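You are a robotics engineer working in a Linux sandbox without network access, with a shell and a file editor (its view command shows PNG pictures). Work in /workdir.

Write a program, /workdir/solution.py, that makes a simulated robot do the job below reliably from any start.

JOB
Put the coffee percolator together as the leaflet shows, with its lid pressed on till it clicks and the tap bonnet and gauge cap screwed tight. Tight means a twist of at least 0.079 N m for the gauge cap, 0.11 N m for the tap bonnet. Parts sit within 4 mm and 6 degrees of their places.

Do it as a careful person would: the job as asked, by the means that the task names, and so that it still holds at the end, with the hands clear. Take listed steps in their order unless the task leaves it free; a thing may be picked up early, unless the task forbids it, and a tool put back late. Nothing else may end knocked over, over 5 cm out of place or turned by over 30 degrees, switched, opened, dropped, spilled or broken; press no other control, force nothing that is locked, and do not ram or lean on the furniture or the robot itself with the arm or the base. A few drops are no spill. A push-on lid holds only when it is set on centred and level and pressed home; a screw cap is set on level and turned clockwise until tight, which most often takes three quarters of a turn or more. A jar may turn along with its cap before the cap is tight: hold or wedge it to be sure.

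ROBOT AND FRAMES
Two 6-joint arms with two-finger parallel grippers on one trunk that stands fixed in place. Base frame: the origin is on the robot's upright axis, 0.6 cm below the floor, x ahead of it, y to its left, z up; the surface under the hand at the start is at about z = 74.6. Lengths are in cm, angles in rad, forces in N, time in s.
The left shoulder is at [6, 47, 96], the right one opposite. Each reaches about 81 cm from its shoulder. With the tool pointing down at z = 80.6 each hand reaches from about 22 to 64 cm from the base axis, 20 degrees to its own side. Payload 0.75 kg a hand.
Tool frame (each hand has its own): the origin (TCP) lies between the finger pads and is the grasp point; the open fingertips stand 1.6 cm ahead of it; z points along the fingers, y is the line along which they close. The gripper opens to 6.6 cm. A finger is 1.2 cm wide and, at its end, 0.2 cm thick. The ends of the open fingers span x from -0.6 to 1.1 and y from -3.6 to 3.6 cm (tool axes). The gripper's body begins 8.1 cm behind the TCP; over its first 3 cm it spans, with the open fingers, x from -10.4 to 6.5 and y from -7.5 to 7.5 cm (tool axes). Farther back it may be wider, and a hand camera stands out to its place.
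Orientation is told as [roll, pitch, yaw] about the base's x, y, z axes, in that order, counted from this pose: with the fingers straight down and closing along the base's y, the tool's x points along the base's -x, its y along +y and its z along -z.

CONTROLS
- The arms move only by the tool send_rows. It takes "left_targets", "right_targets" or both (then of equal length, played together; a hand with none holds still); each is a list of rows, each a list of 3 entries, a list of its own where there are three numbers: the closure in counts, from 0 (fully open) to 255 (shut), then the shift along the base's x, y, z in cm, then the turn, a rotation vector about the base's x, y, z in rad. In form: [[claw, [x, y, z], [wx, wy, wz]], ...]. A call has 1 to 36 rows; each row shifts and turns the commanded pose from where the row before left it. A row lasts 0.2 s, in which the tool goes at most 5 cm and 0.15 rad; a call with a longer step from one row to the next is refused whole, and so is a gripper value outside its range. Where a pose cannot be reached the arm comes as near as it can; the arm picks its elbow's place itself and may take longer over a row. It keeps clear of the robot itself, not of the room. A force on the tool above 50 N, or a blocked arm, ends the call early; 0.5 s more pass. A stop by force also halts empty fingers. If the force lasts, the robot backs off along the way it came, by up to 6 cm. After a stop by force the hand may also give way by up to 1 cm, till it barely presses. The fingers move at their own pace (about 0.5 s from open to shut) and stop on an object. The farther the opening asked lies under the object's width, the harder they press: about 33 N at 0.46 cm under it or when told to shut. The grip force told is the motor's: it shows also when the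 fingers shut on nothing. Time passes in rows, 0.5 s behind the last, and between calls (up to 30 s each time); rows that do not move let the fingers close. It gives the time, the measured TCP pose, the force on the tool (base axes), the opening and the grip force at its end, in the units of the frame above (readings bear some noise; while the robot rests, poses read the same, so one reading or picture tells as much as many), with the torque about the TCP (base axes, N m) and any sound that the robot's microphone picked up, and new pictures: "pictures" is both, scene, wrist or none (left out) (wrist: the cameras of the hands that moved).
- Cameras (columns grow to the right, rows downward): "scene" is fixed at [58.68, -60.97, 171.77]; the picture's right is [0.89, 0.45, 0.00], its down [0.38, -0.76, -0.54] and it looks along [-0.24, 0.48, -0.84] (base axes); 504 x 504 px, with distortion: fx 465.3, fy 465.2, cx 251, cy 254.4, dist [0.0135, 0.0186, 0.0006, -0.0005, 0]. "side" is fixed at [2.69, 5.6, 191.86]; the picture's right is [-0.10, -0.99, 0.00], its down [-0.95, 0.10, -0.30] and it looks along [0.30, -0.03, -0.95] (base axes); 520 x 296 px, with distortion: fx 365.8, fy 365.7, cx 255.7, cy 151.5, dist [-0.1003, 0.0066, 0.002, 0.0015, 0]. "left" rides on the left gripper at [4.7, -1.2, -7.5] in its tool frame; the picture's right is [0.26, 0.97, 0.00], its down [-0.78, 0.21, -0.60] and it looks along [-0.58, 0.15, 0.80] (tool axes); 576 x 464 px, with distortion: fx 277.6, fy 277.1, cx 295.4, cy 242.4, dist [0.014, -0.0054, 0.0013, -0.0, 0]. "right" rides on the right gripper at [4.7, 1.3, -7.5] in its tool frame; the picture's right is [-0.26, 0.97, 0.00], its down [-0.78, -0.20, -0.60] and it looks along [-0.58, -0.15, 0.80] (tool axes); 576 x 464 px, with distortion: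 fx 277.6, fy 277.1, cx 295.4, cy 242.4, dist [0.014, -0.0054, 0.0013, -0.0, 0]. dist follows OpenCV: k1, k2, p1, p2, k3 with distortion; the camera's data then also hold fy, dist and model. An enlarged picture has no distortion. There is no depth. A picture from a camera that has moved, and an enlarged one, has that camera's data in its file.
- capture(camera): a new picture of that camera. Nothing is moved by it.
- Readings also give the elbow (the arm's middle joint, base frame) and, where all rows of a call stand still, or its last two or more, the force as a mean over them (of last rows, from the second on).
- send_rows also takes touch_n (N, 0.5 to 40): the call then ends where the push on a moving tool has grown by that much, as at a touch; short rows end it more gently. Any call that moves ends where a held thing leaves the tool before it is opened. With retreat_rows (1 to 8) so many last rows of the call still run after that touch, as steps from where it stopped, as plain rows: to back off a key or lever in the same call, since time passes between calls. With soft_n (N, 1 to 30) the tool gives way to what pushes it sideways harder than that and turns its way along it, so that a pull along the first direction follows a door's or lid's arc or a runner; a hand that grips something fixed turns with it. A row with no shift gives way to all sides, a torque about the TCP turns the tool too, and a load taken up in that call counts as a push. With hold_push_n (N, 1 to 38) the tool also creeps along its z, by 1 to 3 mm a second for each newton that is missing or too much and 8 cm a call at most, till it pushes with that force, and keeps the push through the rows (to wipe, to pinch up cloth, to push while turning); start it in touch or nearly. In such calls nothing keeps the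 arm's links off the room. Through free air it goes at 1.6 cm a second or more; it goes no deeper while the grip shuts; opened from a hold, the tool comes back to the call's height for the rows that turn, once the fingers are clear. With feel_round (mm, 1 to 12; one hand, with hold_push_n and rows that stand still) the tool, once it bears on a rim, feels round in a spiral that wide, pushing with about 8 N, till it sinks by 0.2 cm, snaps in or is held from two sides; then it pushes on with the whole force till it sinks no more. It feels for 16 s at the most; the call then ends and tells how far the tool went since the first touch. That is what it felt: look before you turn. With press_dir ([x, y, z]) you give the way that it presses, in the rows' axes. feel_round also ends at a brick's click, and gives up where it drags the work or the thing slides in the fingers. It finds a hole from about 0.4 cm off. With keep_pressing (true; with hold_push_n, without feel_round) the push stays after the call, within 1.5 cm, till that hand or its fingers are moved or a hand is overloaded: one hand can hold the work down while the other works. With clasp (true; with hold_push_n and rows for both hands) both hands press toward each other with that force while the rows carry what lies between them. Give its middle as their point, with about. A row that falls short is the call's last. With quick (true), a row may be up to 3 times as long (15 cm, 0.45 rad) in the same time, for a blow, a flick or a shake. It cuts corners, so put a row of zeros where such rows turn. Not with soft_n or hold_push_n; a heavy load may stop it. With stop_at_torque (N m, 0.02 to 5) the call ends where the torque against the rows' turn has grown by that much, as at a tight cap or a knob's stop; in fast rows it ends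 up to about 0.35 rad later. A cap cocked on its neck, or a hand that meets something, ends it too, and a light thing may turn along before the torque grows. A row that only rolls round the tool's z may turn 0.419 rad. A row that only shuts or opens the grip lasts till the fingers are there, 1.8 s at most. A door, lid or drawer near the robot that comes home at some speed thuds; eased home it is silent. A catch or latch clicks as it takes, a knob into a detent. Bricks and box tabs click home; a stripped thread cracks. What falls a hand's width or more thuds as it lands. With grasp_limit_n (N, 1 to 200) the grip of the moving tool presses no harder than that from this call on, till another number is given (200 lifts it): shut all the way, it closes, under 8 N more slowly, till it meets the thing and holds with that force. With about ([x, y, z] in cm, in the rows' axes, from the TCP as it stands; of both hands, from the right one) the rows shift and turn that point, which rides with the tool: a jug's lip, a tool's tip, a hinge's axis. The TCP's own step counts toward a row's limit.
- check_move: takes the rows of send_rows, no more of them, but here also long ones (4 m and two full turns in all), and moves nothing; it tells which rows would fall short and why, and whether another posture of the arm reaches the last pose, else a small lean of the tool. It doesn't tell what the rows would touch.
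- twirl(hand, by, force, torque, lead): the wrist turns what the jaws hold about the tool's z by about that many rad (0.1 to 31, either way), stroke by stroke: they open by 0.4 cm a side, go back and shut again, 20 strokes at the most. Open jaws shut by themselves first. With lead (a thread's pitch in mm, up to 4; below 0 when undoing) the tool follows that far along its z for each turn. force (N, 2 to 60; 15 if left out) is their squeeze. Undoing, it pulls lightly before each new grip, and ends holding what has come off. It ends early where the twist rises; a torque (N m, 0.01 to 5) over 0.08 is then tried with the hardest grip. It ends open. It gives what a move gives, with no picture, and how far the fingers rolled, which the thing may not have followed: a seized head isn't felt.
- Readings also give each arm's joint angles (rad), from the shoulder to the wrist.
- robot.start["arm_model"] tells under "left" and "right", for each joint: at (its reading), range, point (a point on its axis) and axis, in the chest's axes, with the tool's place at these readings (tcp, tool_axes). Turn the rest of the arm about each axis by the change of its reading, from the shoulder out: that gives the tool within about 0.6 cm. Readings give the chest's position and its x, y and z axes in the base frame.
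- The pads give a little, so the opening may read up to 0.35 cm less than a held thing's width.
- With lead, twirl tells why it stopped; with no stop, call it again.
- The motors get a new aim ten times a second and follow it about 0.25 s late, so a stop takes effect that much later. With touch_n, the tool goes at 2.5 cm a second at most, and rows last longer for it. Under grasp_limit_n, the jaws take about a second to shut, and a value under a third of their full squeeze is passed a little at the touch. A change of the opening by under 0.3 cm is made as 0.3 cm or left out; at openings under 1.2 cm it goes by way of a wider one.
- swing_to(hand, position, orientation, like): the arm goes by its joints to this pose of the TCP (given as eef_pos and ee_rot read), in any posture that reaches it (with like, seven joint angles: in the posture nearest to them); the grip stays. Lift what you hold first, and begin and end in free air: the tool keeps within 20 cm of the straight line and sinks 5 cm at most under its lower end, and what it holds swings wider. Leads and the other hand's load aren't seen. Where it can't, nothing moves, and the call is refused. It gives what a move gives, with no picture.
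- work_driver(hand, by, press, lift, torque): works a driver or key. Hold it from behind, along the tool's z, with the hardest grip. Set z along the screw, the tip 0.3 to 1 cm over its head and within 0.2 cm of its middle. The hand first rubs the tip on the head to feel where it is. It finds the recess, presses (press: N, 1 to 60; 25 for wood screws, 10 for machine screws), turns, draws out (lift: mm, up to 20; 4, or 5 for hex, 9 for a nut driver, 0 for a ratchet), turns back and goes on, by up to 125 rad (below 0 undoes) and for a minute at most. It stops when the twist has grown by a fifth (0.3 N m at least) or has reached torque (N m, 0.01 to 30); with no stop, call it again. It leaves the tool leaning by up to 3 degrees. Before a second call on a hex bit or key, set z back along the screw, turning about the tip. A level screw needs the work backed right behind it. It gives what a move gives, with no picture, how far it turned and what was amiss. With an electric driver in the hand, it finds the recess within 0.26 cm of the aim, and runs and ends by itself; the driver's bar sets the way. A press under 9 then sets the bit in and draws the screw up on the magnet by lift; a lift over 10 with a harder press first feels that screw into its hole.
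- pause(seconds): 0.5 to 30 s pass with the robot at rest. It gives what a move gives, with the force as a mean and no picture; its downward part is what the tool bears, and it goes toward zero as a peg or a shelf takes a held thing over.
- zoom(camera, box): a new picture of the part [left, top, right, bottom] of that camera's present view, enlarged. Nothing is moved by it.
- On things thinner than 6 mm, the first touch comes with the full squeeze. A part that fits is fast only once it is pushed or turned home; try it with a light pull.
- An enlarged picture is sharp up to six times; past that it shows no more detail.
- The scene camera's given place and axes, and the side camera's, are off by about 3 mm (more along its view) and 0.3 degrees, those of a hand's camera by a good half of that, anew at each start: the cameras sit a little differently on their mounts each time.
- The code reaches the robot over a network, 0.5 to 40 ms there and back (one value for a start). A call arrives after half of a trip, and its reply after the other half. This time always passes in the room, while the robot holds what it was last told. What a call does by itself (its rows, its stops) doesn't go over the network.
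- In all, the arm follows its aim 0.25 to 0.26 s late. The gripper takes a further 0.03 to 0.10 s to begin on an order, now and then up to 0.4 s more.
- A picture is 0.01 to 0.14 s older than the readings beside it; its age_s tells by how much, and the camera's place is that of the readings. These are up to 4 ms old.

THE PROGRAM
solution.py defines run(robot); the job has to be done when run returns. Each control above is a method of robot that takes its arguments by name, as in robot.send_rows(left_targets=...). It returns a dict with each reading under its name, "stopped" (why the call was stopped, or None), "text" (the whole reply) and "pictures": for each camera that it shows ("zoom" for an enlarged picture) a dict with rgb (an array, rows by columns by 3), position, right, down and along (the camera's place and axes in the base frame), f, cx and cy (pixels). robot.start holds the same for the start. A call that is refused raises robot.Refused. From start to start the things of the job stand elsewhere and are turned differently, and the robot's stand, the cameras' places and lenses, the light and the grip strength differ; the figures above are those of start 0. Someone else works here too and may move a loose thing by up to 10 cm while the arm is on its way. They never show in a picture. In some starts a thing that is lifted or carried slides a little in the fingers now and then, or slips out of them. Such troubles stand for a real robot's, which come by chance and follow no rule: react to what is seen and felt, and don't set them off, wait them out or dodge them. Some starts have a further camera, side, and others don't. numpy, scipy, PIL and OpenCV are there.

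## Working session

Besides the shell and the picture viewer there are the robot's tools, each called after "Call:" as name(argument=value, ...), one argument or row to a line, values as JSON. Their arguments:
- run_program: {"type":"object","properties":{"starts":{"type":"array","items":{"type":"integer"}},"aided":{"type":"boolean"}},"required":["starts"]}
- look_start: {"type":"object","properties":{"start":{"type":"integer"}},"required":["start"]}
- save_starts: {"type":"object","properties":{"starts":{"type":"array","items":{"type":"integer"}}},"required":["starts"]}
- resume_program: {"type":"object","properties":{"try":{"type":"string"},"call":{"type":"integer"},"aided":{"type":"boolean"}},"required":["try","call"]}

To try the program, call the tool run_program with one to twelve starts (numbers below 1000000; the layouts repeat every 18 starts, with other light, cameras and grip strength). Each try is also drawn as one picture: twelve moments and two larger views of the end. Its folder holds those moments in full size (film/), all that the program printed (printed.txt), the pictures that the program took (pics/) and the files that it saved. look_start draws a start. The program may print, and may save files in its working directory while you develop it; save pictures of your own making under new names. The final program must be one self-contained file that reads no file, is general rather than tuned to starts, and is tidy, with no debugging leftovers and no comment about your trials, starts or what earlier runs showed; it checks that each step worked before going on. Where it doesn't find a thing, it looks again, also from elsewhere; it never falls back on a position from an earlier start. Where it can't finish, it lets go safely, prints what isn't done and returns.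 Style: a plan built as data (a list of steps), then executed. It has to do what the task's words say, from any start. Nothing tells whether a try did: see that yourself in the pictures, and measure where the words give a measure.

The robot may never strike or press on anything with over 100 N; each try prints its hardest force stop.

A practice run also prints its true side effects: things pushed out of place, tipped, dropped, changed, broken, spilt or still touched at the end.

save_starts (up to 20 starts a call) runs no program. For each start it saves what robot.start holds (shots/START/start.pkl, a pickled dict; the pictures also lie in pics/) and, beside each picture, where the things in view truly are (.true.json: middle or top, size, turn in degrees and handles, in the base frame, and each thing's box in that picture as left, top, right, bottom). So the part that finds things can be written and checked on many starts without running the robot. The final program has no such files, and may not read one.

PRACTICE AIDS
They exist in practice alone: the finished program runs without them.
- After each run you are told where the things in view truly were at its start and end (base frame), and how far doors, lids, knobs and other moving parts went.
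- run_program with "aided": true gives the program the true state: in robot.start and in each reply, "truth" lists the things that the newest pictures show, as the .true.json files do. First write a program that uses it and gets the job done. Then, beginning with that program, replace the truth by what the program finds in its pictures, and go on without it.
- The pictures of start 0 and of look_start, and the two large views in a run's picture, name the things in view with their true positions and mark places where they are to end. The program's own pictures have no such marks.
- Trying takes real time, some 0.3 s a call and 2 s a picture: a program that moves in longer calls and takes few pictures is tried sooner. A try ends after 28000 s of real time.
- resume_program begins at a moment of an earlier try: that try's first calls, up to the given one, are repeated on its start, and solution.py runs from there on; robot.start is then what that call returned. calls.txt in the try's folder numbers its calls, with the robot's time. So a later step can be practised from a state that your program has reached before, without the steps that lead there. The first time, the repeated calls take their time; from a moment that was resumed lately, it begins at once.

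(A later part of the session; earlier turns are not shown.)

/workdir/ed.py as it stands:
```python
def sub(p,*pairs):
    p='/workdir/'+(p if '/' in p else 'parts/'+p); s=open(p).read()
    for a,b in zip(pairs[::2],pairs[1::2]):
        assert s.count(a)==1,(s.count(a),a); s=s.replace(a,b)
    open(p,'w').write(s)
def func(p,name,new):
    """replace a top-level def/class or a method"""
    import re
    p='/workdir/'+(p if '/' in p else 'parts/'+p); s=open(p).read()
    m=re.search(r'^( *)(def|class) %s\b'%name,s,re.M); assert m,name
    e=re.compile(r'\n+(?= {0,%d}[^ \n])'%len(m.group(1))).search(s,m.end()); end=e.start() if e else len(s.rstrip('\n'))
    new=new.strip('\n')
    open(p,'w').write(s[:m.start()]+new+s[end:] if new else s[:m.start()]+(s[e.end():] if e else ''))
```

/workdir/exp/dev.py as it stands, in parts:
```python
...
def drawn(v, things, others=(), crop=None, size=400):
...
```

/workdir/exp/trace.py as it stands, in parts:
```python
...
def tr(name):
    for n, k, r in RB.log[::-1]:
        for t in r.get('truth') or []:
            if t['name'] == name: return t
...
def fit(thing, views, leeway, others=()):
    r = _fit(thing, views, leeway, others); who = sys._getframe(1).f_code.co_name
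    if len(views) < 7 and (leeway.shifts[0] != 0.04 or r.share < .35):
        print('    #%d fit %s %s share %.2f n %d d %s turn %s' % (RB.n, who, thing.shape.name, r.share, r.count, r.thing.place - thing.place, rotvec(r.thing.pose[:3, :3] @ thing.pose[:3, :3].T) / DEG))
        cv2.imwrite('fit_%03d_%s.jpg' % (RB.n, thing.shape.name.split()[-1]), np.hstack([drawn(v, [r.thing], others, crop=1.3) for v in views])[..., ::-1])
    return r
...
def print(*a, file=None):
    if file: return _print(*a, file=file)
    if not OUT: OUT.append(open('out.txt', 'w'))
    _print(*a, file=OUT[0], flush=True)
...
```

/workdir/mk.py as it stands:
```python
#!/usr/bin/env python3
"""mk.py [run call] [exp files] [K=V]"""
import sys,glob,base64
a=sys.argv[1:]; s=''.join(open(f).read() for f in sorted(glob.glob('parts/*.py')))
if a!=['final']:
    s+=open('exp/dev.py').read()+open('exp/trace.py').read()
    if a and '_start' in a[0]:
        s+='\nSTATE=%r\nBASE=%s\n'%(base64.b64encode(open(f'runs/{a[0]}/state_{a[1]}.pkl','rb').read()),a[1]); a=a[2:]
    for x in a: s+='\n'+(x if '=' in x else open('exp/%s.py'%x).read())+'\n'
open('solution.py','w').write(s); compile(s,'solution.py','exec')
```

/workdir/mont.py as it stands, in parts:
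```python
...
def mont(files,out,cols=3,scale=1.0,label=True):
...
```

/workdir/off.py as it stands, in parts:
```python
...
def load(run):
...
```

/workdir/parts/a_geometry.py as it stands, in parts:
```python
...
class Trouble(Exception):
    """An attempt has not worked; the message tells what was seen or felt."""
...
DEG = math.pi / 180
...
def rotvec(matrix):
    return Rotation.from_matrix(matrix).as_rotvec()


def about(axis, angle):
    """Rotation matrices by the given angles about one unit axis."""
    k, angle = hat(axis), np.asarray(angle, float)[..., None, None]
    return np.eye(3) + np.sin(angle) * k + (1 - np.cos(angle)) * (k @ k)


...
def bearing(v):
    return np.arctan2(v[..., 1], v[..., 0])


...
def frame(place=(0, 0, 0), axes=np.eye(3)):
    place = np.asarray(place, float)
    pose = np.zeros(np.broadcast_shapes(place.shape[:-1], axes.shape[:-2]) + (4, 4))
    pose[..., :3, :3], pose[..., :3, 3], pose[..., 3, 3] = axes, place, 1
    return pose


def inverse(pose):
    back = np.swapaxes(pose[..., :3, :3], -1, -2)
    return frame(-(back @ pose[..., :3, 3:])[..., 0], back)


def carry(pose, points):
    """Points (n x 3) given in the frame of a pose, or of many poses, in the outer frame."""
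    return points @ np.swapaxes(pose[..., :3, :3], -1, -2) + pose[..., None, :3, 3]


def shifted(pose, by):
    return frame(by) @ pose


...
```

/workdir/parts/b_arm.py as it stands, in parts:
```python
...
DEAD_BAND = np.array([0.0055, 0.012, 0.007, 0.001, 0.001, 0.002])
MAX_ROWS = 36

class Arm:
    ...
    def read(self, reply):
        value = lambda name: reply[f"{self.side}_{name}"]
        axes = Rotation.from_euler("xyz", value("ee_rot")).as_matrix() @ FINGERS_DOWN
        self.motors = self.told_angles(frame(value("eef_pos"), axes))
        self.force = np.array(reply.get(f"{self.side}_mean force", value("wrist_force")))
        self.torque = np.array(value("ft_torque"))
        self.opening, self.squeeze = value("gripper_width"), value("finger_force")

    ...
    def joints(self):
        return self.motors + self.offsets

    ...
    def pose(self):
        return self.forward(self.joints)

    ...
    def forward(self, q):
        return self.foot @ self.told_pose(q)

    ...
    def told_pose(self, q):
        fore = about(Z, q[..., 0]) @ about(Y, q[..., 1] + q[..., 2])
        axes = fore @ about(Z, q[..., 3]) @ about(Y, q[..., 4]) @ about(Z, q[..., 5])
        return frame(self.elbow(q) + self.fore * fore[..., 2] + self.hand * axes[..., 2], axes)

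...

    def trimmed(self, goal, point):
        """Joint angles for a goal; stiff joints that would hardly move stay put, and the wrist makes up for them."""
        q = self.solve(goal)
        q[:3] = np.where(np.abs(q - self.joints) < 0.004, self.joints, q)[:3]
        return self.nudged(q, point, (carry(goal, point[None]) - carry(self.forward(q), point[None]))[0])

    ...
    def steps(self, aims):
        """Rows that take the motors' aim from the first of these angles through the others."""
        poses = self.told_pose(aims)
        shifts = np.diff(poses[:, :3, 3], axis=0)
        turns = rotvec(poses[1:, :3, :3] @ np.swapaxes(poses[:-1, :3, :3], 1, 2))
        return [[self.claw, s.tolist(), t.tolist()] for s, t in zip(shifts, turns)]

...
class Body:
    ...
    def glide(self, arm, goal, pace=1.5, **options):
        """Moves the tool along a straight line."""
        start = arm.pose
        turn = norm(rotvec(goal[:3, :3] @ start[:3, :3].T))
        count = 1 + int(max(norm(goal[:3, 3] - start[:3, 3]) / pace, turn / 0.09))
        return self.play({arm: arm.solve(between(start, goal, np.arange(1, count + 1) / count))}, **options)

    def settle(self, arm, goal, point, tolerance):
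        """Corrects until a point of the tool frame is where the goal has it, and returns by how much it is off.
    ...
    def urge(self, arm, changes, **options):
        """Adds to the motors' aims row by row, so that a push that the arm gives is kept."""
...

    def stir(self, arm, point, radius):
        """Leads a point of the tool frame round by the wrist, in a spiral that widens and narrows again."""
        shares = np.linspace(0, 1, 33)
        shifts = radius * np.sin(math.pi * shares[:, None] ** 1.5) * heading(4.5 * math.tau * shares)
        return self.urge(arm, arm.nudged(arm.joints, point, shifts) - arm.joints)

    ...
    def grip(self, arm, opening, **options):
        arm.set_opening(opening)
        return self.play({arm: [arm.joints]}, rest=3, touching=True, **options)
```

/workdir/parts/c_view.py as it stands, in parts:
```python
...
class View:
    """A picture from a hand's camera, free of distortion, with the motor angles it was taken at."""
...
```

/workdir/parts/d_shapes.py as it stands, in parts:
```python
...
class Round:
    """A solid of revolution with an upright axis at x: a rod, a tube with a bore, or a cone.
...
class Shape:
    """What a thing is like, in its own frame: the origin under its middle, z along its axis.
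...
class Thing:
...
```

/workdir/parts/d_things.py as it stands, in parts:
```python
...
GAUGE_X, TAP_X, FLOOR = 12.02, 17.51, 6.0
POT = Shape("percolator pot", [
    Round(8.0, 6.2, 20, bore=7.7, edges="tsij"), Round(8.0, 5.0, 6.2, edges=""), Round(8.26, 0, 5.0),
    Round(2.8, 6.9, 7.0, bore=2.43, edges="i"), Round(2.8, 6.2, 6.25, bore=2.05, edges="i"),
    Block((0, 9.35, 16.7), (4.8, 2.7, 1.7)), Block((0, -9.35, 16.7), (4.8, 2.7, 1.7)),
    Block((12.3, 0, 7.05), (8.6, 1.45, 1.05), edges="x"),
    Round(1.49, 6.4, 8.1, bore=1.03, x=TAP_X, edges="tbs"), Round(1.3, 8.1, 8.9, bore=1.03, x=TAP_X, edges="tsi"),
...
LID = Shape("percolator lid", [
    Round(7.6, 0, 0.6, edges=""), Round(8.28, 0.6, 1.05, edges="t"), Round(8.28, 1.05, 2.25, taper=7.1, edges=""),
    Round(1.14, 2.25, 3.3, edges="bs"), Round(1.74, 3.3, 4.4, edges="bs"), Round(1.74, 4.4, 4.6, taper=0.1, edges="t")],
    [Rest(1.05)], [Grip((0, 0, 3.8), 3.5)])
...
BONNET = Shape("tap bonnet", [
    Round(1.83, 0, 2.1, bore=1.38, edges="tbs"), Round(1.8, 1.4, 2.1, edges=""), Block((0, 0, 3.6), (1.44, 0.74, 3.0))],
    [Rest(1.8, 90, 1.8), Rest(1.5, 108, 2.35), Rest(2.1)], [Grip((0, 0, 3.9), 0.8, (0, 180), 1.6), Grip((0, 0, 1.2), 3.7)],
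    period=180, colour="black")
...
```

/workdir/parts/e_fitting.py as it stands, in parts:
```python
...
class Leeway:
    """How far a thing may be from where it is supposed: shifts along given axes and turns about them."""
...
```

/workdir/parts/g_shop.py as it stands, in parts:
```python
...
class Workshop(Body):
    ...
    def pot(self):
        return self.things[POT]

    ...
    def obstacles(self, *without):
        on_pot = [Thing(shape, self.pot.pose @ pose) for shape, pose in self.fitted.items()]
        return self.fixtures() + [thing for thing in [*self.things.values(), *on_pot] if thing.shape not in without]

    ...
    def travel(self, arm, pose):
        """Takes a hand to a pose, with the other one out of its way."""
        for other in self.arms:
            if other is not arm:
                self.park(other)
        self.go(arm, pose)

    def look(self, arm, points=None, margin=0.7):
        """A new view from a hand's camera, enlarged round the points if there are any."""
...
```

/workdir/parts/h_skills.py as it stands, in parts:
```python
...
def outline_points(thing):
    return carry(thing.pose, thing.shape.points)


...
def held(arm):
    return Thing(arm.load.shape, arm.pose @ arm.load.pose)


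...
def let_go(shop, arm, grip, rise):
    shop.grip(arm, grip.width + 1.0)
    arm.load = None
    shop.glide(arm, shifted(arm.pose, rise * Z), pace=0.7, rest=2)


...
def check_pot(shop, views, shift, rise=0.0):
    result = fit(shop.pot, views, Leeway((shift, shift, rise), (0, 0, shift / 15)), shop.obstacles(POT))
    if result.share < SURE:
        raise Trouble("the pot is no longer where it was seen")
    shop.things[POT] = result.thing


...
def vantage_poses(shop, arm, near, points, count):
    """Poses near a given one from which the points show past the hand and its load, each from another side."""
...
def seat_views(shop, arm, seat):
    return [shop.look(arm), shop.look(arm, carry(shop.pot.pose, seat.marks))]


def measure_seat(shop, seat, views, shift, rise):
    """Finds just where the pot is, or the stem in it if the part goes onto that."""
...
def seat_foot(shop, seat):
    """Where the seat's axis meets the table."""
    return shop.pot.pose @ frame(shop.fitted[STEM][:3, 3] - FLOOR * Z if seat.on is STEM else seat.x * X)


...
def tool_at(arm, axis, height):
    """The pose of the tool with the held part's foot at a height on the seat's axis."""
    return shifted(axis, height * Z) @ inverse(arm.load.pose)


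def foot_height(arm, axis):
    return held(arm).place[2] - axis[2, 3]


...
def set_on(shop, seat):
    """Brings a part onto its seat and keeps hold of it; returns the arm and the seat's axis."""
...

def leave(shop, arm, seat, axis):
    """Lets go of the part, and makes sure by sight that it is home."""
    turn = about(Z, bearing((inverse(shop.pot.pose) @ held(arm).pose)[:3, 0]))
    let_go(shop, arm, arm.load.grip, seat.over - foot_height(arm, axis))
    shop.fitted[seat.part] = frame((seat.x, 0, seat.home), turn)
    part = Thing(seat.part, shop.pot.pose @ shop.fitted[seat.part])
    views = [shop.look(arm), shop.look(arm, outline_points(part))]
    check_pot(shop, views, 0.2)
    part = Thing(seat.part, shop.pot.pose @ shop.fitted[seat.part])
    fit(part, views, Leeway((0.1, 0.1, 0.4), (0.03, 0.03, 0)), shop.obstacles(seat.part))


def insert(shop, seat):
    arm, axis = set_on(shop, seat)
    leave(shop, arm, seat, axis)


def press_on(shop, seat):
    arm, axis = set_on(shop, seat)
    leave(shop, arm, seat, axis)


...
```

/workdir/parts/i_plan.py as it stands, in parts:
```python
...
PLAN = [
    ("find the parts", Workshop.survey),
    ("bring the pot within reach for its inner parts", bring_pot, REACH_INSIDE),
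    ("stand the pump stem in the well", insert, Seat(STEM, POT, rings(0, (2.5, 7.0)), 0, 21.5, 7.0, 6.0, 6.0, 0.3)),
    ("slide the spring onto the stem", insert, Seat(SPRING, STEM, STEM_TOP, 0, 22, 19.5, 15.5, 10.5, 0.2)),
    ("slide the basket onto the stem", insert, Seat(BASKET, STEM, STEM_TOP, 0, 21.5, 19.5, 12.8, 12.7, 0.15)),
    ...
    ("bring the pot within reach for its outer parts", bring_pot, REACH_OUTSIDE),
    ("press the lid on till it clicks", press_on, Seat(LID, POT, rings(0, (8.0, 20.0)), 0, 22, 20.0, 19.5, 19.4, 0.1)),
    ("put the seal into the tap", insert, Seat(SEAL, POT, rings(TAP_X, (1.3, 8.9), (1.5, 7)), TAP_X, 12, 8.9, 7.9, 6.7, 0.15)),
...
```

```bash
cd /workdir && cat > /tmp/e.py <<'E'
import sys; sys.path.insert(0,'/workdir')
from ed import *
sub('b_arm.py','MAX_ROWS = 36','STIFFNESS = np.array([150, 150, 250, 35, 35, 35])  # N m / rad\nMAX_ROWS = 36',
'''    def trimmed(self''','''    def leaning(self, point, force):
        """The lead of the motors' aims with which a point of the tool frame pushes with a force."""
        places = carry(self.forward(self.joints + 1e-3 * np.eye(7, 6)), point[None])[:, 0]
        return 10 * (places[:6] - places[6]) @ force / STIFFNESS

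    def trimmed(self''',
'''    def stir(self''','''    def push(self, arm, point, force):
        """Adds so much to the downward push at a point of the tool frame."""
        return self.urge(arm, np.linspace(0, arm.leaning(point, -force * Z), 4 + int(abs(force) / 3))[1:])

    def stir(self''')
func('h_skills.py','press_on','''
def press_home(shop, arm):
    """Pushes the held lid down harder and harder till it clicks."""
    knob, pushed, clicked = carry(arm.load.pose, np.array([arm.load.grip.place]))[0], 0, False
    while not clicked and pushed < 60 and arm.force[2] < 40:
        clicked = any(sound in shop.push(arm, knob, 4).get("heard", "") for sound in ("snap", "click"))
        pushed += 4
    shop.push(arm, knob, -pushed)
    if not clicked:
        raise Trouble("the lid doesn't click")


def press_on(shop, seat):
    arm, axis = set_on(shop, seat)
    press_home(shop, arm)
    leave(shop, arm, seat, axis)
''')
func('h_skills.py','leave','''
def leave(shop, arm, seat, axis):
    """Lets go of the part, and makes sure by sight that it is home."""
    turn = about(Z, bearing((inverse(shop.pot.pose) @ held(arm).pose)[:3, 0]))
    let_go(shop, arm, arm.load.grip, seat.over - foot_height(arm, axis))
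    shop.fitted[seat.part] = frame((seat.x, 0, seat.home), turn)
    part = Thing(seat.part, shop.pot.pose @ shop.fitted[seat.part])
    points = outline_points(part)
    points = points[points[:, 2] > points[:, 2].max() - 2.5]
    shop.travel(arm, vantage_poses(shop, arm, arm.pose, points[::1 + len(points) // 40], 1)[0])
    views = [shop.look(arm), shop.look(arm, points)]
    check_pot(shop, views, 0.4)
    part = Thing(seat.part, shop.pot.pose @ shop.fitted[seat.part])
    fit(part, views, Leeway((0.05, 0.05, 0.4), (0.02, 0.02, 0.1 * bool(seat.part.period))), shop.obstacles(seat.part))
''')
sub('i_plan.py','20.0, 19.5, 19.4, 0.1','20.0, 19.3, 19.2, 0.1')
E
python3 /tmp/e.py && cat > exp/e9.py <<'E'
def main(shop, step, extra):
    arm,axis=extra; p=arm.pose
    press_home(shop,arm); print((arm.pose-p)[:3,3], rotvec(arm.pose[:3,:3]@p[:3,:3].T)/DEG)
    leave(shop,arm,PLAN[step][2],axis)
    steps(shop,step+1,9)
E
./mk.py 020_start0 249 e9
```

```text
(no output)
```

Call:
resume_program(
  try="020_start0",
  call=249,
  aided=true,
)

```text
start 0: the program ran to its end; ended at 465 s after 12 calls; force stops 0; side effects: none; picture: runs/022_start0/film.png
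truly, at the start (base frame, cm): percolator pot middle [49.8, -0.7, 84.6], turned -96.0 degrees; pump stem middle [35.6, 30.5, 81.4], turned -108.0 degrees; stem spring middle [29.3, 10.7, 75.7], turned 29.0 degrees; coffee basket middle [44.0, 19.8, 76.9], turned -177.0 degrees; water spreader middle [46.3, 34.0, 75.3], turned 74.0 degrees; gauge tube middle [48.0, -38.4, 80.3], turned -93.0 degrees; tap seal middle [38.3, -42.0, 75.7], turned 46.0 degrees; percolator lid middle [43.1, -22.9, 76.9], turned 88.0 degrees; gauge cap middle [43.0, -47.7, 75.7], turned 136.0 degrees; tap bonnet middle [33.1, -36.0, 76.4], turned -12.0 degrees; tube holder middle [48.0, -38.4, 76.1], turned -93.0 degrees; leaflet middle [62.1, -37.5, 87.9], turned 88.0 degrees; leaflet middle [65.6, 36.4, 87.9], turned -92.0 degrees
truly, at the end (base frame, cm): percolator pot middle [36.8, -0.2, 84.6], turned -79.0 degrees; gauge tube middle [48.0, -38.4, 80.3], turned -93.0 degrees; tap seal middle [38.3, -42.0, 75.7], turned 46.0 degrees; percolator lid middle [41.8, 0.7, 96.1], turned -169.0 degrees; gauge cap middle [43.0, -47.7, 75.7], turned 136.0 degrees; tap bonnet middle [33.1, -36.0, 76.4], turned -12.0 degrees; brass cross middle [73.7, -11.8, 77.7], turned 88.0 degrees
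#261 <run_path>.Trouble: the pot is no longer where it was seen
```

```bash
cd /workdir && ./o
```

```text
 #250 urge push F [0.45 1.02 0.78] T [0.07 -0.15 0. ] in pot [0.05 0.1 19.28] lag [0.07 -0.37 -0.82]
 #251 urge push F [2.87 4.64 9. ] T [-0.12 -0.18 0.03] in pot [0.07 0.14 19.26] lag [-0.06 -0.51 -2.02]
 #252 urge push F [0.52 2.87 9.46] T [0.11 -0.26 -0.04] in pot [0.1 0.18 19.28] lag [-0.2 -0.68 -3.24]
 #253 urge push F [2.9 4.47 15.72] T [0.08 -0.27 -0.03] in pot [0.1 0.18 19.27] lag [-0.37 -0.91 -4.42]
 #254 send_rows heard: snap
 #254 urge push F [3.55 5.78 19.72] T [-0.08 -0.47 -0.19] in pot [0.14 0.23 19.15] lag [-0.54 -1.13 -5.48]
 #255 urge push F [1.16 3.04 6.24] T [0.01 -0.34 -0.02] in pot [0.17 0.21 19.16] lag [0.01 -0.45 -1.92]
[-0.12 -0.19 -0.22] [-0.29 0.09 0.04]
 #257 glide let_go miss [0.11 -0.01 0.39] turn [0.44 -0.5 0.13] F [-3.43 -4.03 -1.21] 
 #261 fit check_pot pot share 0.00 n 0 d [0. 0. 0.]
 ~~~~^^^^^^^^^^^^^^^
 File "solution.py", line 1847, in main
 leave(shop,arm,PLAN[step][2],axis)
 ~~~~~^^^^^^^^^^^^^^^^^^^^^^^^^^^^^
 File "solution.py", line 1796, in g
 r = f(*a, **k); after(r, *a); return r
 File "solution.py", line 1631, in leave
 check_pot(shop, views, 0.4)
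 ~~~~~~~~~^^^^^^^^^^^^^^^^^^
 File "solution.py", line 1481, in check_pot
 raise Trouble("the pot is no longer where it was seen")
<run_path>.Trouble: the pot is no longer where it was seen
```

View /workdir/runs/022_start0/fit_261_pot.jpg

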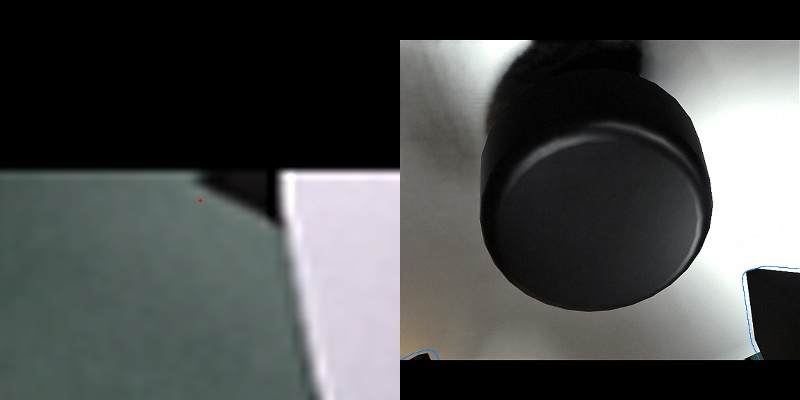

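```bash
cd /workdir && cat > /tmp/e.py <<'E'
import sys; sys.path.insert(0,'/workdir')
from ed import *
sub('b_arm.py','150, 150, 250','150, 150, 320')
sub('h_skills.py','''        clicked = any(sound in shop.push(arm, knob, 4).get("heard", "") for sound in ("snap", "click"))
        pushed += 4''','''        heard = shop.push(arm, knob, 4).get("heard") or ""
        pushed, clicked = pushed + 4, "snap" in heard or "click" in heard''',
'''    check_pot(shop, views, 0.4)
''','''    if seat.part is LID:
        lid = fit(part, views, Leeway((0.4, 0.4, 0.3), (0.02, 0.02, 0))).thing
        shop.things[POT] = Thing(POT, shifted(shop.pot.pose, (lid.place - part.place) * [1, 1, 0]))
        return
    check_pot(shop, views, 0.4)
''')
E
python3 /tmp/e.py && cat > exp/e9.py <<'E'
def screw_stub(shop, seat):
    set_on(shop, seat)
PLAN[9]=(PLAN[9][0],screw_stub,PLAN[9][2])
def main(shop, step, extra):
    arm,axis=extra; p=arm.pose
    press_home(shop,arm); print((arm.pose-p)[:3,3], rotvec(arm.pose[:3,:3]@p[:3,:3].T)/DEG)
    leave(shop,arm,PLAN[step][2],axis)
    steps(shop,step+1,9)
E
./mk.py 020_start0 249 e9
```

```text
(no output)
```

Call:
resume_program(
  try="020_start0",
  call=249,
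  aided=true,
)

```text
start 0: the program ran to its end; ended at 660 s after 123 calls; force stops 0; side effects: perc bonnet is still touched; picture: runs/023_start0/film.png
truly, at the start (base frame, cm): percolator pot middle [49.8, -0.7, 84.6], turned -96.0 degrees; pump stem middle [35.6, 30.5, 81.4], turned -108.0 degrees; stem spring middle [29.3, 10.7, 75.7], turned 29.0 degrees; coffee basket middle [44.0, 19.8, 76.9], turned -177.0 degrees; water spreader middle [46.3, 34.0, 75.3], turned 74.0 degrees; gauge tube middle [48.0, -38.4, 80.3], turned -93.0 degrees; tap seal middle [38.3, -42.0, 75.7], turned 46.0 degrees; percolator lid middle [43.1, -22.9, 76.9], turned 88.0 degrees; gauge cap middle [43.0, -47.7, 75.7], turned 136.0 degrees; tap bonnet middle [33.1, -36.0, 76.4], turned -12.0 degrees; tube holder middle [48.0, -38.4, 76.1], turned -93.0 degrees; leaflet middle [62.1, -37.5, 87.9], turned 88.0 degrees; leaflet middle [65.6, 36.4, 87.9], turned -92.0 degrees
truly, at the end (base frame, cm): percolator pot middle [36.3, -0.9, 84.7], turned -84.0 degrees; gauge tube middle [48.0, -38.4, 80.3], turned -93.0 degrees; percolator lid middle [40.7, -0.6, 96.5], turned -173.0 degrees; gauge cap middle [43.0, -47.7, 75.7], turned 136.0 degrees; tap bonnet middle [24.4, -2.2, 85.5], turned 11.0 degrees; tube holder middle [48.0, -38.4, 76.1], turned -93.0 degrees
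```

```bash
cd /workdir && ./o
```

```text
 #250 urge push F [0.35 0.92 1.11] T [0.08 -0.18 0. ] in pot [0.07 0.12 19.28] lag [0.09 -0.34 -0.77]
 #251 urge push F [1.96 3.44 9.15] T [-0.13 -0.07 0.03] in pot [0.05 0.13 19.26] lag [-0.04 -0.48 -1.92]
 #252 urge push F [0.67 1.97 9.78] T [0. -0.4 -0.01] in pot [0.1 0.15 19.27] lag [-0.14 -0.65 -3.09]
 #253 urge push F [2.25 4.27 15.28] T [0. -0.23 -0.02] in pot [0.1 0.18 19.26] lag [-0.3 -0.85 -4.23]
 #254 send_rows heard: snap
 #254 urge push F [4.18 7.27 18.69] T [0. -0.24 0.01] in pot [0.13 0.19 19.14] lag [-0.46 -1.05 -5.24]
 #255 urge push F [-1.59 0.16 -6.79] T [-0.05 -0.13 -0.01] in pot [0.21 0.16 19.19] lag [0.3 -0.14 0.49]
[-0.15 -0.14 -0.19] [-0.42 0.32 0.16]
 #257 glide let_go miss [0.07 0.07 0.45] turn [0.44 -0.43 0.07] F [-3.17 -3.97 -1.75] 
 #261 fit leave lid share 0.53 n 110 d [-0.14 -0.16 0.02] turn [0.05 -0.61 0. ]
 #261 TRUE in pot (array([0.03, -0.03, 19.2 ]), 0)
== #261 step 8 put the seal into the tap cpu 1
 #270 fit check_pot pot share 0.48 n 472 d [0.22 0.14 -0.14] turn [0. 0. 0.15]
 #274 settle tol 0.350 in 1: [-0.28 -0.04 -0.22]
 #276 settle tol 0.100 in 1: [-0.05 -0.06 -0.01]
 #278 hold right tap seal pitch 0 opening 1.80 q [0.14 0.35 2.16 0.01 0.63 0.42]
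 #279 glide pick_up miss [0.15 0.06 -0.02] turn [0.05 -0.42 0.05] F [-0.43 0.05 -1.12] in pot [11.48 41.41 4.02]
 #280 load at [0.26 -0.04 1.24] axis [0.01 -0.01 -1. ]
 #284 load at [0.26 -0.04 1.24] axis [0.01 -0.01 -1. ]
 #286 fit check_pot pot share 0.43 n 179 d [-0. -0.05 0. ] turn [0. 0. -0.3]
 #286 state before engage
 #287 settle tol 0.250 in 1: [0.1 0.14 0.21]
 #288 settle tol 0.150 in 1: [0.01 -0.02 0.02]
 #296 settle tol 0.087 in 8: [0.01 0. -0.19]
 #297 glide engage miss [-0.09 -0.14 -0.03] turn [-0.24 -0.25 0.27] F [0.2 0.1 0.3] in pot [17.61 0.12 8.77]
 #298 urge ease_down F [0.5 -0.05 1.51] T [-0.01 0.05 0. ] in pot [17.59 0.08 8.37] lag [-0.25 -0.14 -0.78]
 #299 glide lower miss [-0.06 -0.04 0.11] turn [-0.34 -0.19 0.6 ] F [-1.4 1. 3.2] in pot [17.58 0.03 7.86]
 #299 state set_on
 #301 glide let_go miss [-0.12 -0.09 -0.24] turn [-0.49 0.23 0.08] F [-0.38 -0.01 -1.52] 
 #305 fit check_pot pot share 0.43 n 126 d [-0.03 0.11 0. ] turn [0. 0. 0.29]
 #305 fit leave tap seal share 0.95 n 77 d [-0.02 -0.02 1.17] turn [0.39 -0.34 -0. ]
 #305 TRUE in pot (array([17.56, 0.03, 8. ]), 0)
== #305 step 9 screw the tap bonnet tight cpu 5
 #309 settle tol 0.350 in 1: [-0.25 -0. 0.11]
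 #311 settle tol 0.100 in 1: [-0.05 -0.04 0.17]
 #313 hold right tap bonnet pitch 45 opening 3.49 q [0.18 0.64 1.84 0.31 1.39 -2.94]
 #314 glide pick_up miss [0.13 0.05 -0.07] turn [0.27 -0.29 0.3 ] F [1.99 0.18 -1.7 ] in pot [17.81 33.6 5.72]
 #315 load at [0.48 -0.01 1.34] axis [0.71 -0. -0.7 ]
 #317 settle tol 0.200 in 1: [0.03 -0.07 -0.03]
 #318 glide set_down miss [0.02 0.05 0.06] turn [-0.09 -0.18 -0.03] F [-1. -1.4 2.5] in pot [9.88 31.15 0.14]
 #320 glide let_go miss [0.11 0.13 -0.11] turn [-0.43 -0.25 -0.55] F [2.67 2.07 -1.6 ] 
 #329 fit check_pot pot share 0.37 n 574 d [-0.02 -0.1 -0.06] turn [0. 0. -0.12]
 #333 settle tol 0.350 in 1: [-0.15 -0.09 -0.16]
 #335 settle tol 0.100 in 1: [-0.06 -0.07 -0.01]
 #337 hold right tap bonnet pitch 0 opening 0.68 q [0.44 0.32 2.07 0. 0.75 -0.44]
 #338 glide pick_up miss [0.02 0.02 -0.07] turn [-0.19 -0.22 -0.38] F [0. -0.24 -1.58] in pot [9.84 31.14 4.24]
 #339 load at [-0.02 -0.01 1.29] axis [0.02 0. -1. ]
 #342 load at [-0.03 -0.01 1.3 ] axis [0.01 0. -1. ]
 #344 fit check_pot pot share 0.40 n 79 d [-0.02 -0.04 0. ] turn [0. 0. -0.09]
 #344 state before engage
 #345 settle tol 0.250 in 1: [0.11 -0.01 -0.05]
 #347 settle tol 0.150 in 2: [-0.06 0.04 0.03]
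 #352 settle tol 0.075 in 5: [0.04 -0.06 0.02]
 #353 glide engage miss [0.07 0.15 0.31] turn [0.55 -0.2 0.03] F [1. 0.4 1.3] in pot [17.39 -0.06 9.11]
 #354 urge ease_down F [-0.22 -0.5 6.2 ] T [-0.17 -0.01 -0.03] in pot [17.4 -0.08 9.03] lag [-0.37 -0.27 -1.44]
 #355 urge ease_down F [-0.23 -0.58 8.57] T [-0.23 0.01 -0.03] in pot [17.33 -0.18 9.03] lag [-0.41 -0.38 -1.53]
 #356 urge stir F [-0.1 -0.07 8.41] T [-0.07 -0.01 -0.01] in pot [17.39 -0.44 9.01] lag [-0.26 -0.59 -1.51]
 #357 urge stir F [0. 0.31 6.5 ] T [-0.09 -0.05 0. ] in pot [17.61 -0.34 8.67] lag [-0.09 -0.49 -1.17]
 #358 urge ease_down F [0.2 -0.74 6.83] T [-0.2 0.02 0. ] in pot [17.61 -0.36 8.67] lag [-0.09 -0.51 -1.46]
 #359 urge ease_down F [-0.16 1.24 10.33] T [-0.27 -0.04 0.01] in pot [17.61 -0.41 8.66] lag [-0.09 -0.55 -1.51]
 #360 glide engage miss [-0.09 0.22 0.14] turn [0.31 0.01 0.13] F [-0.27 0.22 -1.74] in pot [17.56 -0.23 10.54]
 #361 load at [-0.03 -0.01 1.33] axis [0.03 0.01 -1. ]
 #362 settle tol 0.250 in 1: [0.05 0.24 0.24]
 #363 settle tol 0.150 in 1: [-0.05 -0.06 0.19]
 #364 settle tol 0.075 in 1: [0.02 0.06 0.03]
 #365 glide engage miss [0.03 0.05 0.2 ] turn [0.01 0.01 -0.03] F [0.2 0.3 2.9] in pot [17.45 -0.09 9. ]
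 #366 urge ease_down F [-1.45 -0.55 10.76] T [-0.27 0.13 -0.04] in pot [17.44 -0.34 8.95] lag [0.12 -0.61 -1.37]
 #367 urge stir F [-0.95 -0.14 9.19] T [-0.13 0.11 -0.01] in pot [17.58 -0.31 8.65] lag [0.26 -0.55 -1.07]
 #368 urge ease_down F [-1.33 0.05 10.55] T [-0.22 0.18 -0.02] in pot [17.57 -0.36 8.6 ] lag [0.26 -0.59 -1.3 ]
 #369 urge ease_down F [-1.28 -0.23 9.94] T [-0.25 0.17 -0.03] in pot [17.57 -0.37 8.53] lag [0.26 -0.6 -1.35]
 #370 urge ease_down F [-1.15 -0.24 9.74] T [-0.23 0.16 -0.01] in pot [17.52 -0.41 8.53] lag [0.23 -0.63 -1.41]
 #371 urge stir F [-1.25 0.14 9.99] T [-0.18 0.12 0.01] in pot [17.64 -0.45 8.36] lag [0.33 -0.65 -1.25]
 #372 glide lower miss [-0.21 0.35 0.41] turn [0.75 -0.11 0.07] F [-1.5 0.3 8. ] in pot [17.65 -0.39 8.36]
 #372 state set_on
== #372 end
```

```bash
cd /workdir && cat mont.py; ls runs/023_start0/pics | grep png | tr '\n' ' '; ls v | head -50; ls runs/001*/pics | head -30
```

```text
import sys,glob
from PIL import Image, ImageDraw
def mont(files,out,cols=3,scale=1.0,label=True):
    ims=[Image.open(f).convert('RGB') if isinstance(f,str) else Image.fromarray(f) for f in files]
    ims=[i.resize((int(i.width*scale),int(i.height*scale)),Image.LANCZOS) for i in ims]
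    w=max(i.width for i in ims); h=max(i.height for i in ims); cols=min(cols,len(ims))
    M=Image.new('RGB',(w*cols,h*((len(ims)+cols-1)//cols)))
    for k,i in enumerate(ims):
        M.paste(i,(k%cols*w,k//cols*h))
        if label and isinstance(files[k],str): ImageDraw.Draw(M).text((k%cols*w+2,k//cols*h+2),files[k].split('/')[-1][:-4],fill=(255,255,0))
    M.save(out)
if __name__=='__main__':
    mont(sys.argv[3:],'v/a.png',int(sys.argv[1]),float(sys.argv[2]))
295_right.png 297_right.png 298_zoom.png 299_right.png 303_right.png 304_zoom.png 307_right.png 308_zoom.png 311_zoom.png 313_zoom.png 315_zoom.png 318_zoom.png 323_zoom.png 324_right.png 325_zoom.png 341_right.png 344_right.png 345_zoom.png 348_zoom.png 350_zoom.png 352_zoom.png 355_zoom.png 362_right.png 366_right.png 367_zoom.png 369_right.png 370_zoom.png 373_zoom.png 375_zoom.png 377_zoom.png 380_zoom.png 384_zoom.png 385_right.png 386_zoom.png 404_zoom.png b.png
c_009_start15_16.pkl
c_011_start0_1000000000.0.pkl
c_012_start0_1000000000.0.pkl
c_012_start0_16.pkl
c_012_start4_1000000000.0.pkl
c_012_start4_16.pkl
c_012_start8_1000000000.0.pkl
c_012_start8_16.pkl
c_013_start8_1000000000.0.pkl
c_013_start8_16.pkl
c_014_start0_17.pkl
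free_left.pkl
free_right.pkl
m_009_start0.pkl
m_009_start15.pkl
m_009_start4.pkl
m_009_start8.pkl
m_011_start0.pkl
m_012_start0.pkl
m_012_start4.pkl
m_012_start8.pkl
o.txt
scenes0.png
scenes1.png
sides.pngls: cannot access 'runs/001*/pics': No such file or directory
```

```bash
cd /workdir && P=runs/023_start0/pics; python3 mont.py 4 0.55 $P/304_zoom.png $P/308_zoom.png $P/313_zoom.png $P/323_zoom.png $P/325_zoom.png $P/345_zoom.png $P/367_zoom.png $P/370_zoom.png $P/386_zoom.png $P/355_zoom.png $P/384_zoom.png $P/404_zoom.png; ls runs
```

```text
002_start2
003_start3
004_start0
005_start0
006_start0
007_start0
008_start0
009_start0
009_start15
009_start4
009_start8
010_start0
011_start0
012_start0
012_start4
012_start8
013_start8
014_start0
015_start0
016_start0
017_start0
018_start0
019_start0
020_start0
021_start0
022_start0
023_start0
```

View /workdir/v/a.png

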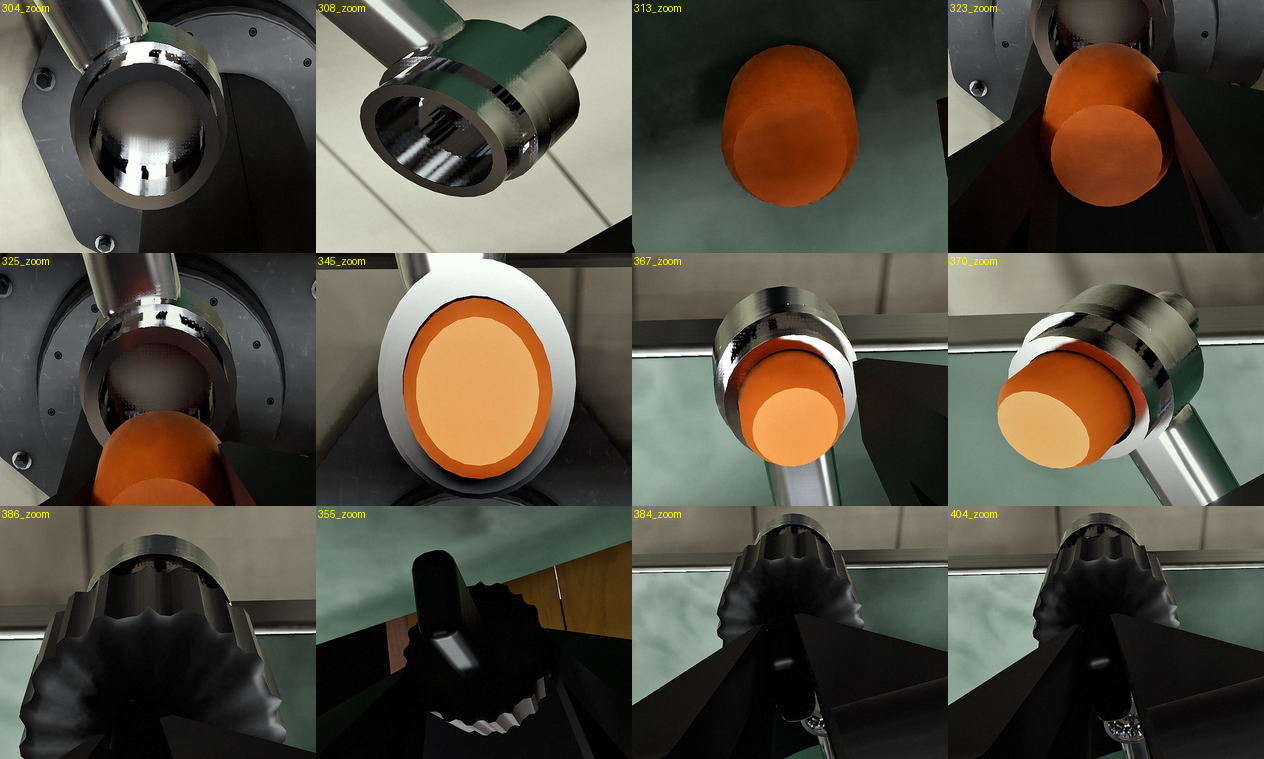

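```bash
cd /workdir && cat >> off.py <<'E'
import io
def state(run,n):
    G=globals()
    class U_(pickle.Unpickler):
        def persistent_load(s,k): return None if k=='@robot' else G[k]
    return U_(open(f'runs/{run}/state_{n}.pkl','rb')).load()
def views_of(run,shop,base=0):
    L=pickle.load(open(f'runs/{run}/log.pkl','rb')); V={}
    for a in shop.arms: a.load=None
    for n,(name,k,r) in enumerate(L):
        if 'left_eef_pos' in r:
            for a in shop.arms: a.read(r)
        for a in shop.arms:
            key='zoom' if name=='zoom' and k['camera']==a.side else a.side
            if key in r['pictures']: V[n+base]=View(a,r['pictures'][key])
    return V
E
cat > t11.py <<'E'
from off import *
shop,_,_=state('023_start0',286); V=views_of('023_start0',shop,249); print(list(V))
ims=[]
for n in (266,270,286):
    for z in (6.6,7.0):
        t=Thing(Shape('x',[Round(1.3,z,8.9,bore=1.03,x=TAP_X,edges='tij')]),shop.pot.pose)
        if n!=270: ims.append(drawn(V[n],[t],crop=1.2,size=330))
mont(ims,'v/a.png',4)
E
python3 t11.py; ls runs/002_start2/pics runs/003_start3/pics pics src| head -80 | tr '\n' ' '
```

```text
[258, 260, 261, 262, 265, 266, 269, 270, 273, 275, 277, 280, 284, 285, 286, 302, 304, 305, 308, 310, 312, 315, 321, 325, 326, 328, 329, 332, 334, 336, 339, 342, 343, 344, 361]
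pics:  runs/002_start2/pics: 000_left.json 000_left.png 000_right.json 000_right.png 000_scene.json 000_scene.png 000_side.json 000_side.png 001_zoom.json 001_zoom.png 002_zoom.json 002_zoom.png 003_zoom.json 003_zoom.png 004_zoom.json 004_zoom.png 005_zoom.json 005_zoom.png  runs/003_start3/pics: 000_left.json 000_left.png 000_right.json 000_right.png 000_scene.json 000_scene.png 000_side.json 000_side.png 002_zoom.json 002_zoom.png 003_zoom.json 003_zoom.png 004_zoom.json 004_zoom.png 005_zoom.json 005_zoom.png 006_zoom.json 006_zoom.png 007_zoom.json 007_zoom.png 008_zoom.json 008_zoom.png 009_zoom.json 009_zoom.png 010_zoom.json 010_zoom.png 011_zoom.json 011_zoom.png 012_zoom.json 012_zoom.png 013_zoom.json 013_zoom.png 014_zoom.json 014_zoom.png 015_zoom.json 015_zoom.png  src: e1.py e2.py e3.py go.py kin.py sfm.py 
```

View /workdir/v/a.png

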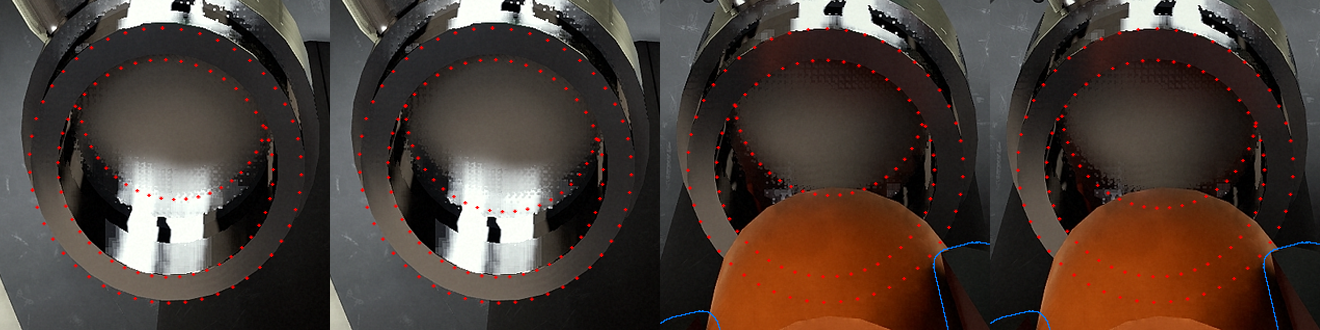

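```bash
cd /workdir && python3 mont.py 7 0.33 runs/002_start2/pics/*zoom.png runs/003_start3/pics/*zoom.png
```

```text
(no output)
```

View /workdir/v/a.png

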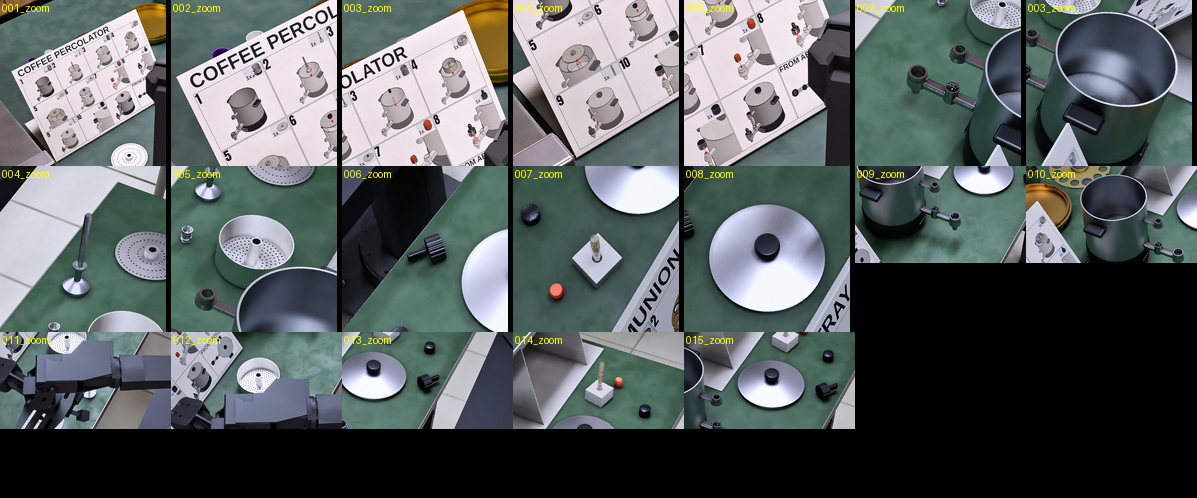

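```bash
cd /workdir && python3 mont.py 2 1.2 runs/002_start2/pics/004_zoom.png runs/002_start2/pics/005_zoom.png
```

```text
(no output)
```

View /workdir/v/a.png

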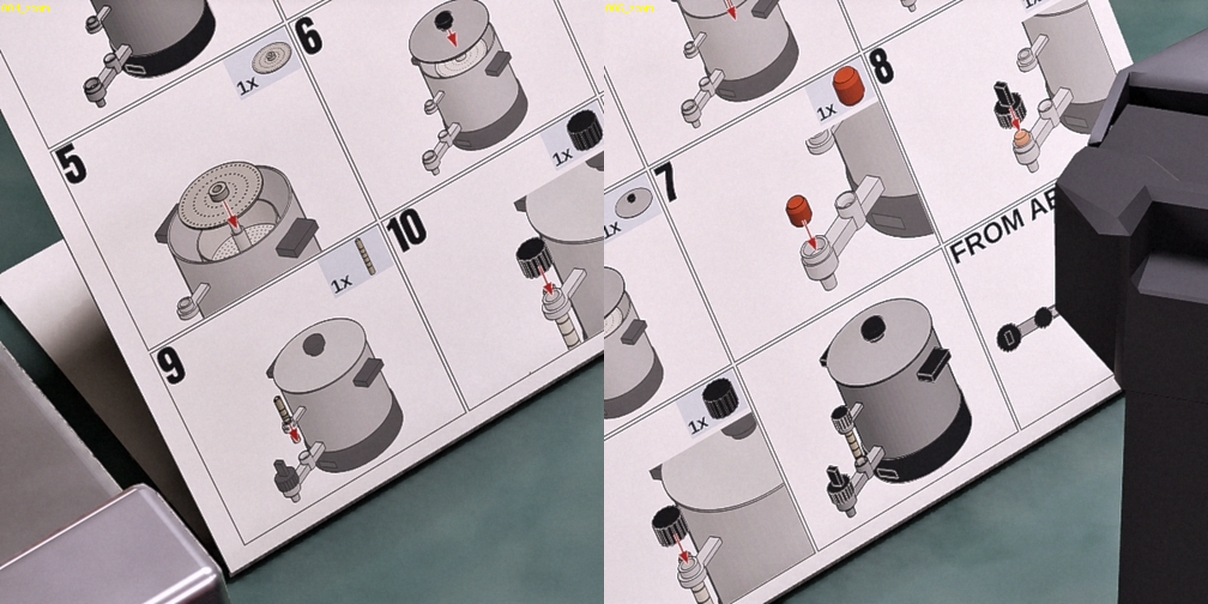

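```bash
cd /workdir && python3 -c "
from PIL import Image
from mont import mont
import numpy as np
a=Image.open('runs/002_start2/pics/005_zoom.png').convert('RGB')
mont([np.array(a.crop(b).resize((400,500),Image.BICUBIC)) for b in [(385,60,465,160),(135,150,215,250),(160,330,240,430)]],'v/a.png',3)"
```

```text
(no output)
```

View /workdir/v/a.png

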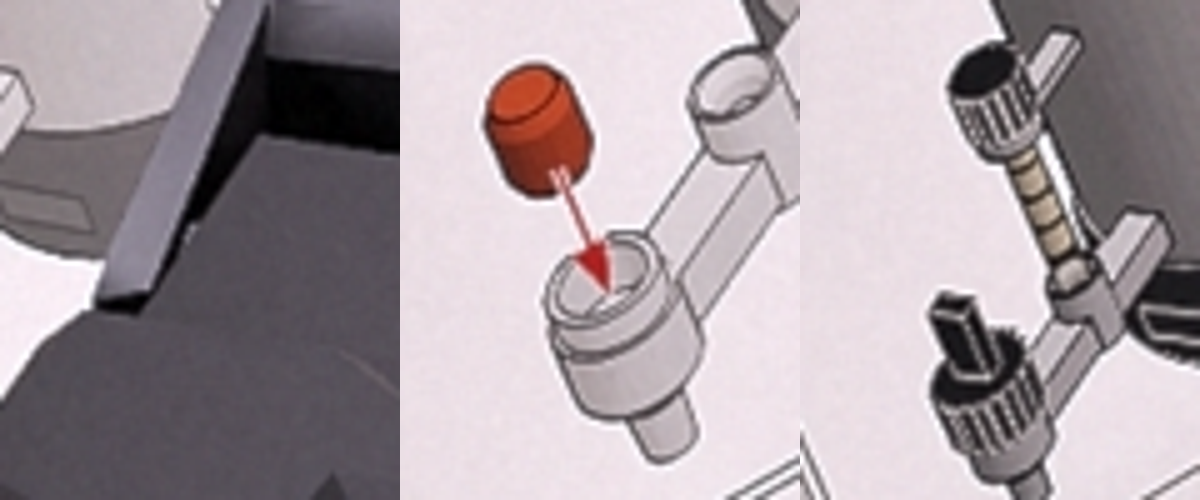

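```bash
cd /workdir && python3 -c "
from PIL import Image
from mont import mont
import numpy as np
a=Image.open('runs/002_start2/pics/005_zoom.png').convert('RGB');b=Image.open('runs/002_start2/pics/004_zoom.png').convert('RGB')
mont([np.array(a.crop(b).resize((320,400),Image.BICUBIC)) for a,b in [(a,(310,55,390,155)),(b,(420,195,500,295))]],'v/a.png',3)"
```

```text
(no output)
```

View /workdir/v/a.png

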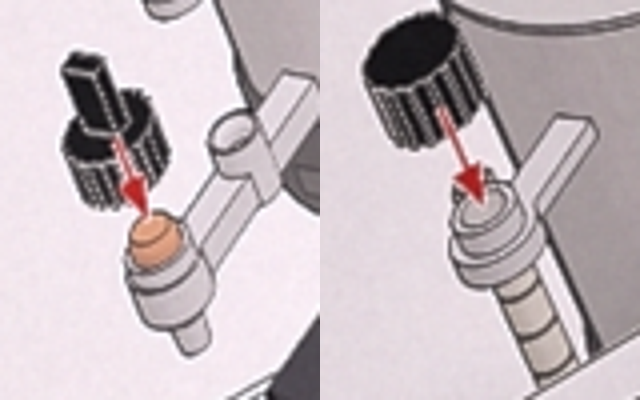

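```bash
cd /workdir && cat > exp/e9.py <<'E'
def main(shop, step, extra):
    arm,axis=extra; seat=PLAN[step][2]; foot=arm.load.pose[:3,3]
    axis=axis@frame(axes=about(Z,arm.joints[5]+2.7))
    shop.glide(arm,tool_at(arm,axis,12),rest=3); print(arm.joints)
    measure_seat(shop,seat,seat_views(shop,arm,seat),0.08,0); axis[:3,3]=seat_foot(shop,seat)[:3,3]
    for h,t in ((10.8,.15),(9.9,.12),(9.35,.08)): shop.settle(arm,tool_at(arm,axis,h),foot,t)
    def T():
        RB.capture(camera='right'); b=tr(BONNET.name); print('      true',b['centre'],b['yaw'],b['tilt'],b['foot_top_z'],tr(POT.name)['yaw'],tr(POT.name)['tilt'],'twist %.3f'%(-arm.torque@arm.told_pose(arm.motors)[:3,2]),'q6 %.3f slack %.3f'%(arm.joints[5],arm.slack[5]))
    T()
    for k in range(8):
        shop.push(arm,foot,1)
        if arm.force[2]>3.5: break
    T()
    for k in range(14):
        shop.urge(arm,np.linspace(0,.4,5)[1:,None]*np.eye(6)[5],stop_at_torque=0.15); T()
E
./mk.py 023_start0 344 e9
```

```text
(no output)
```

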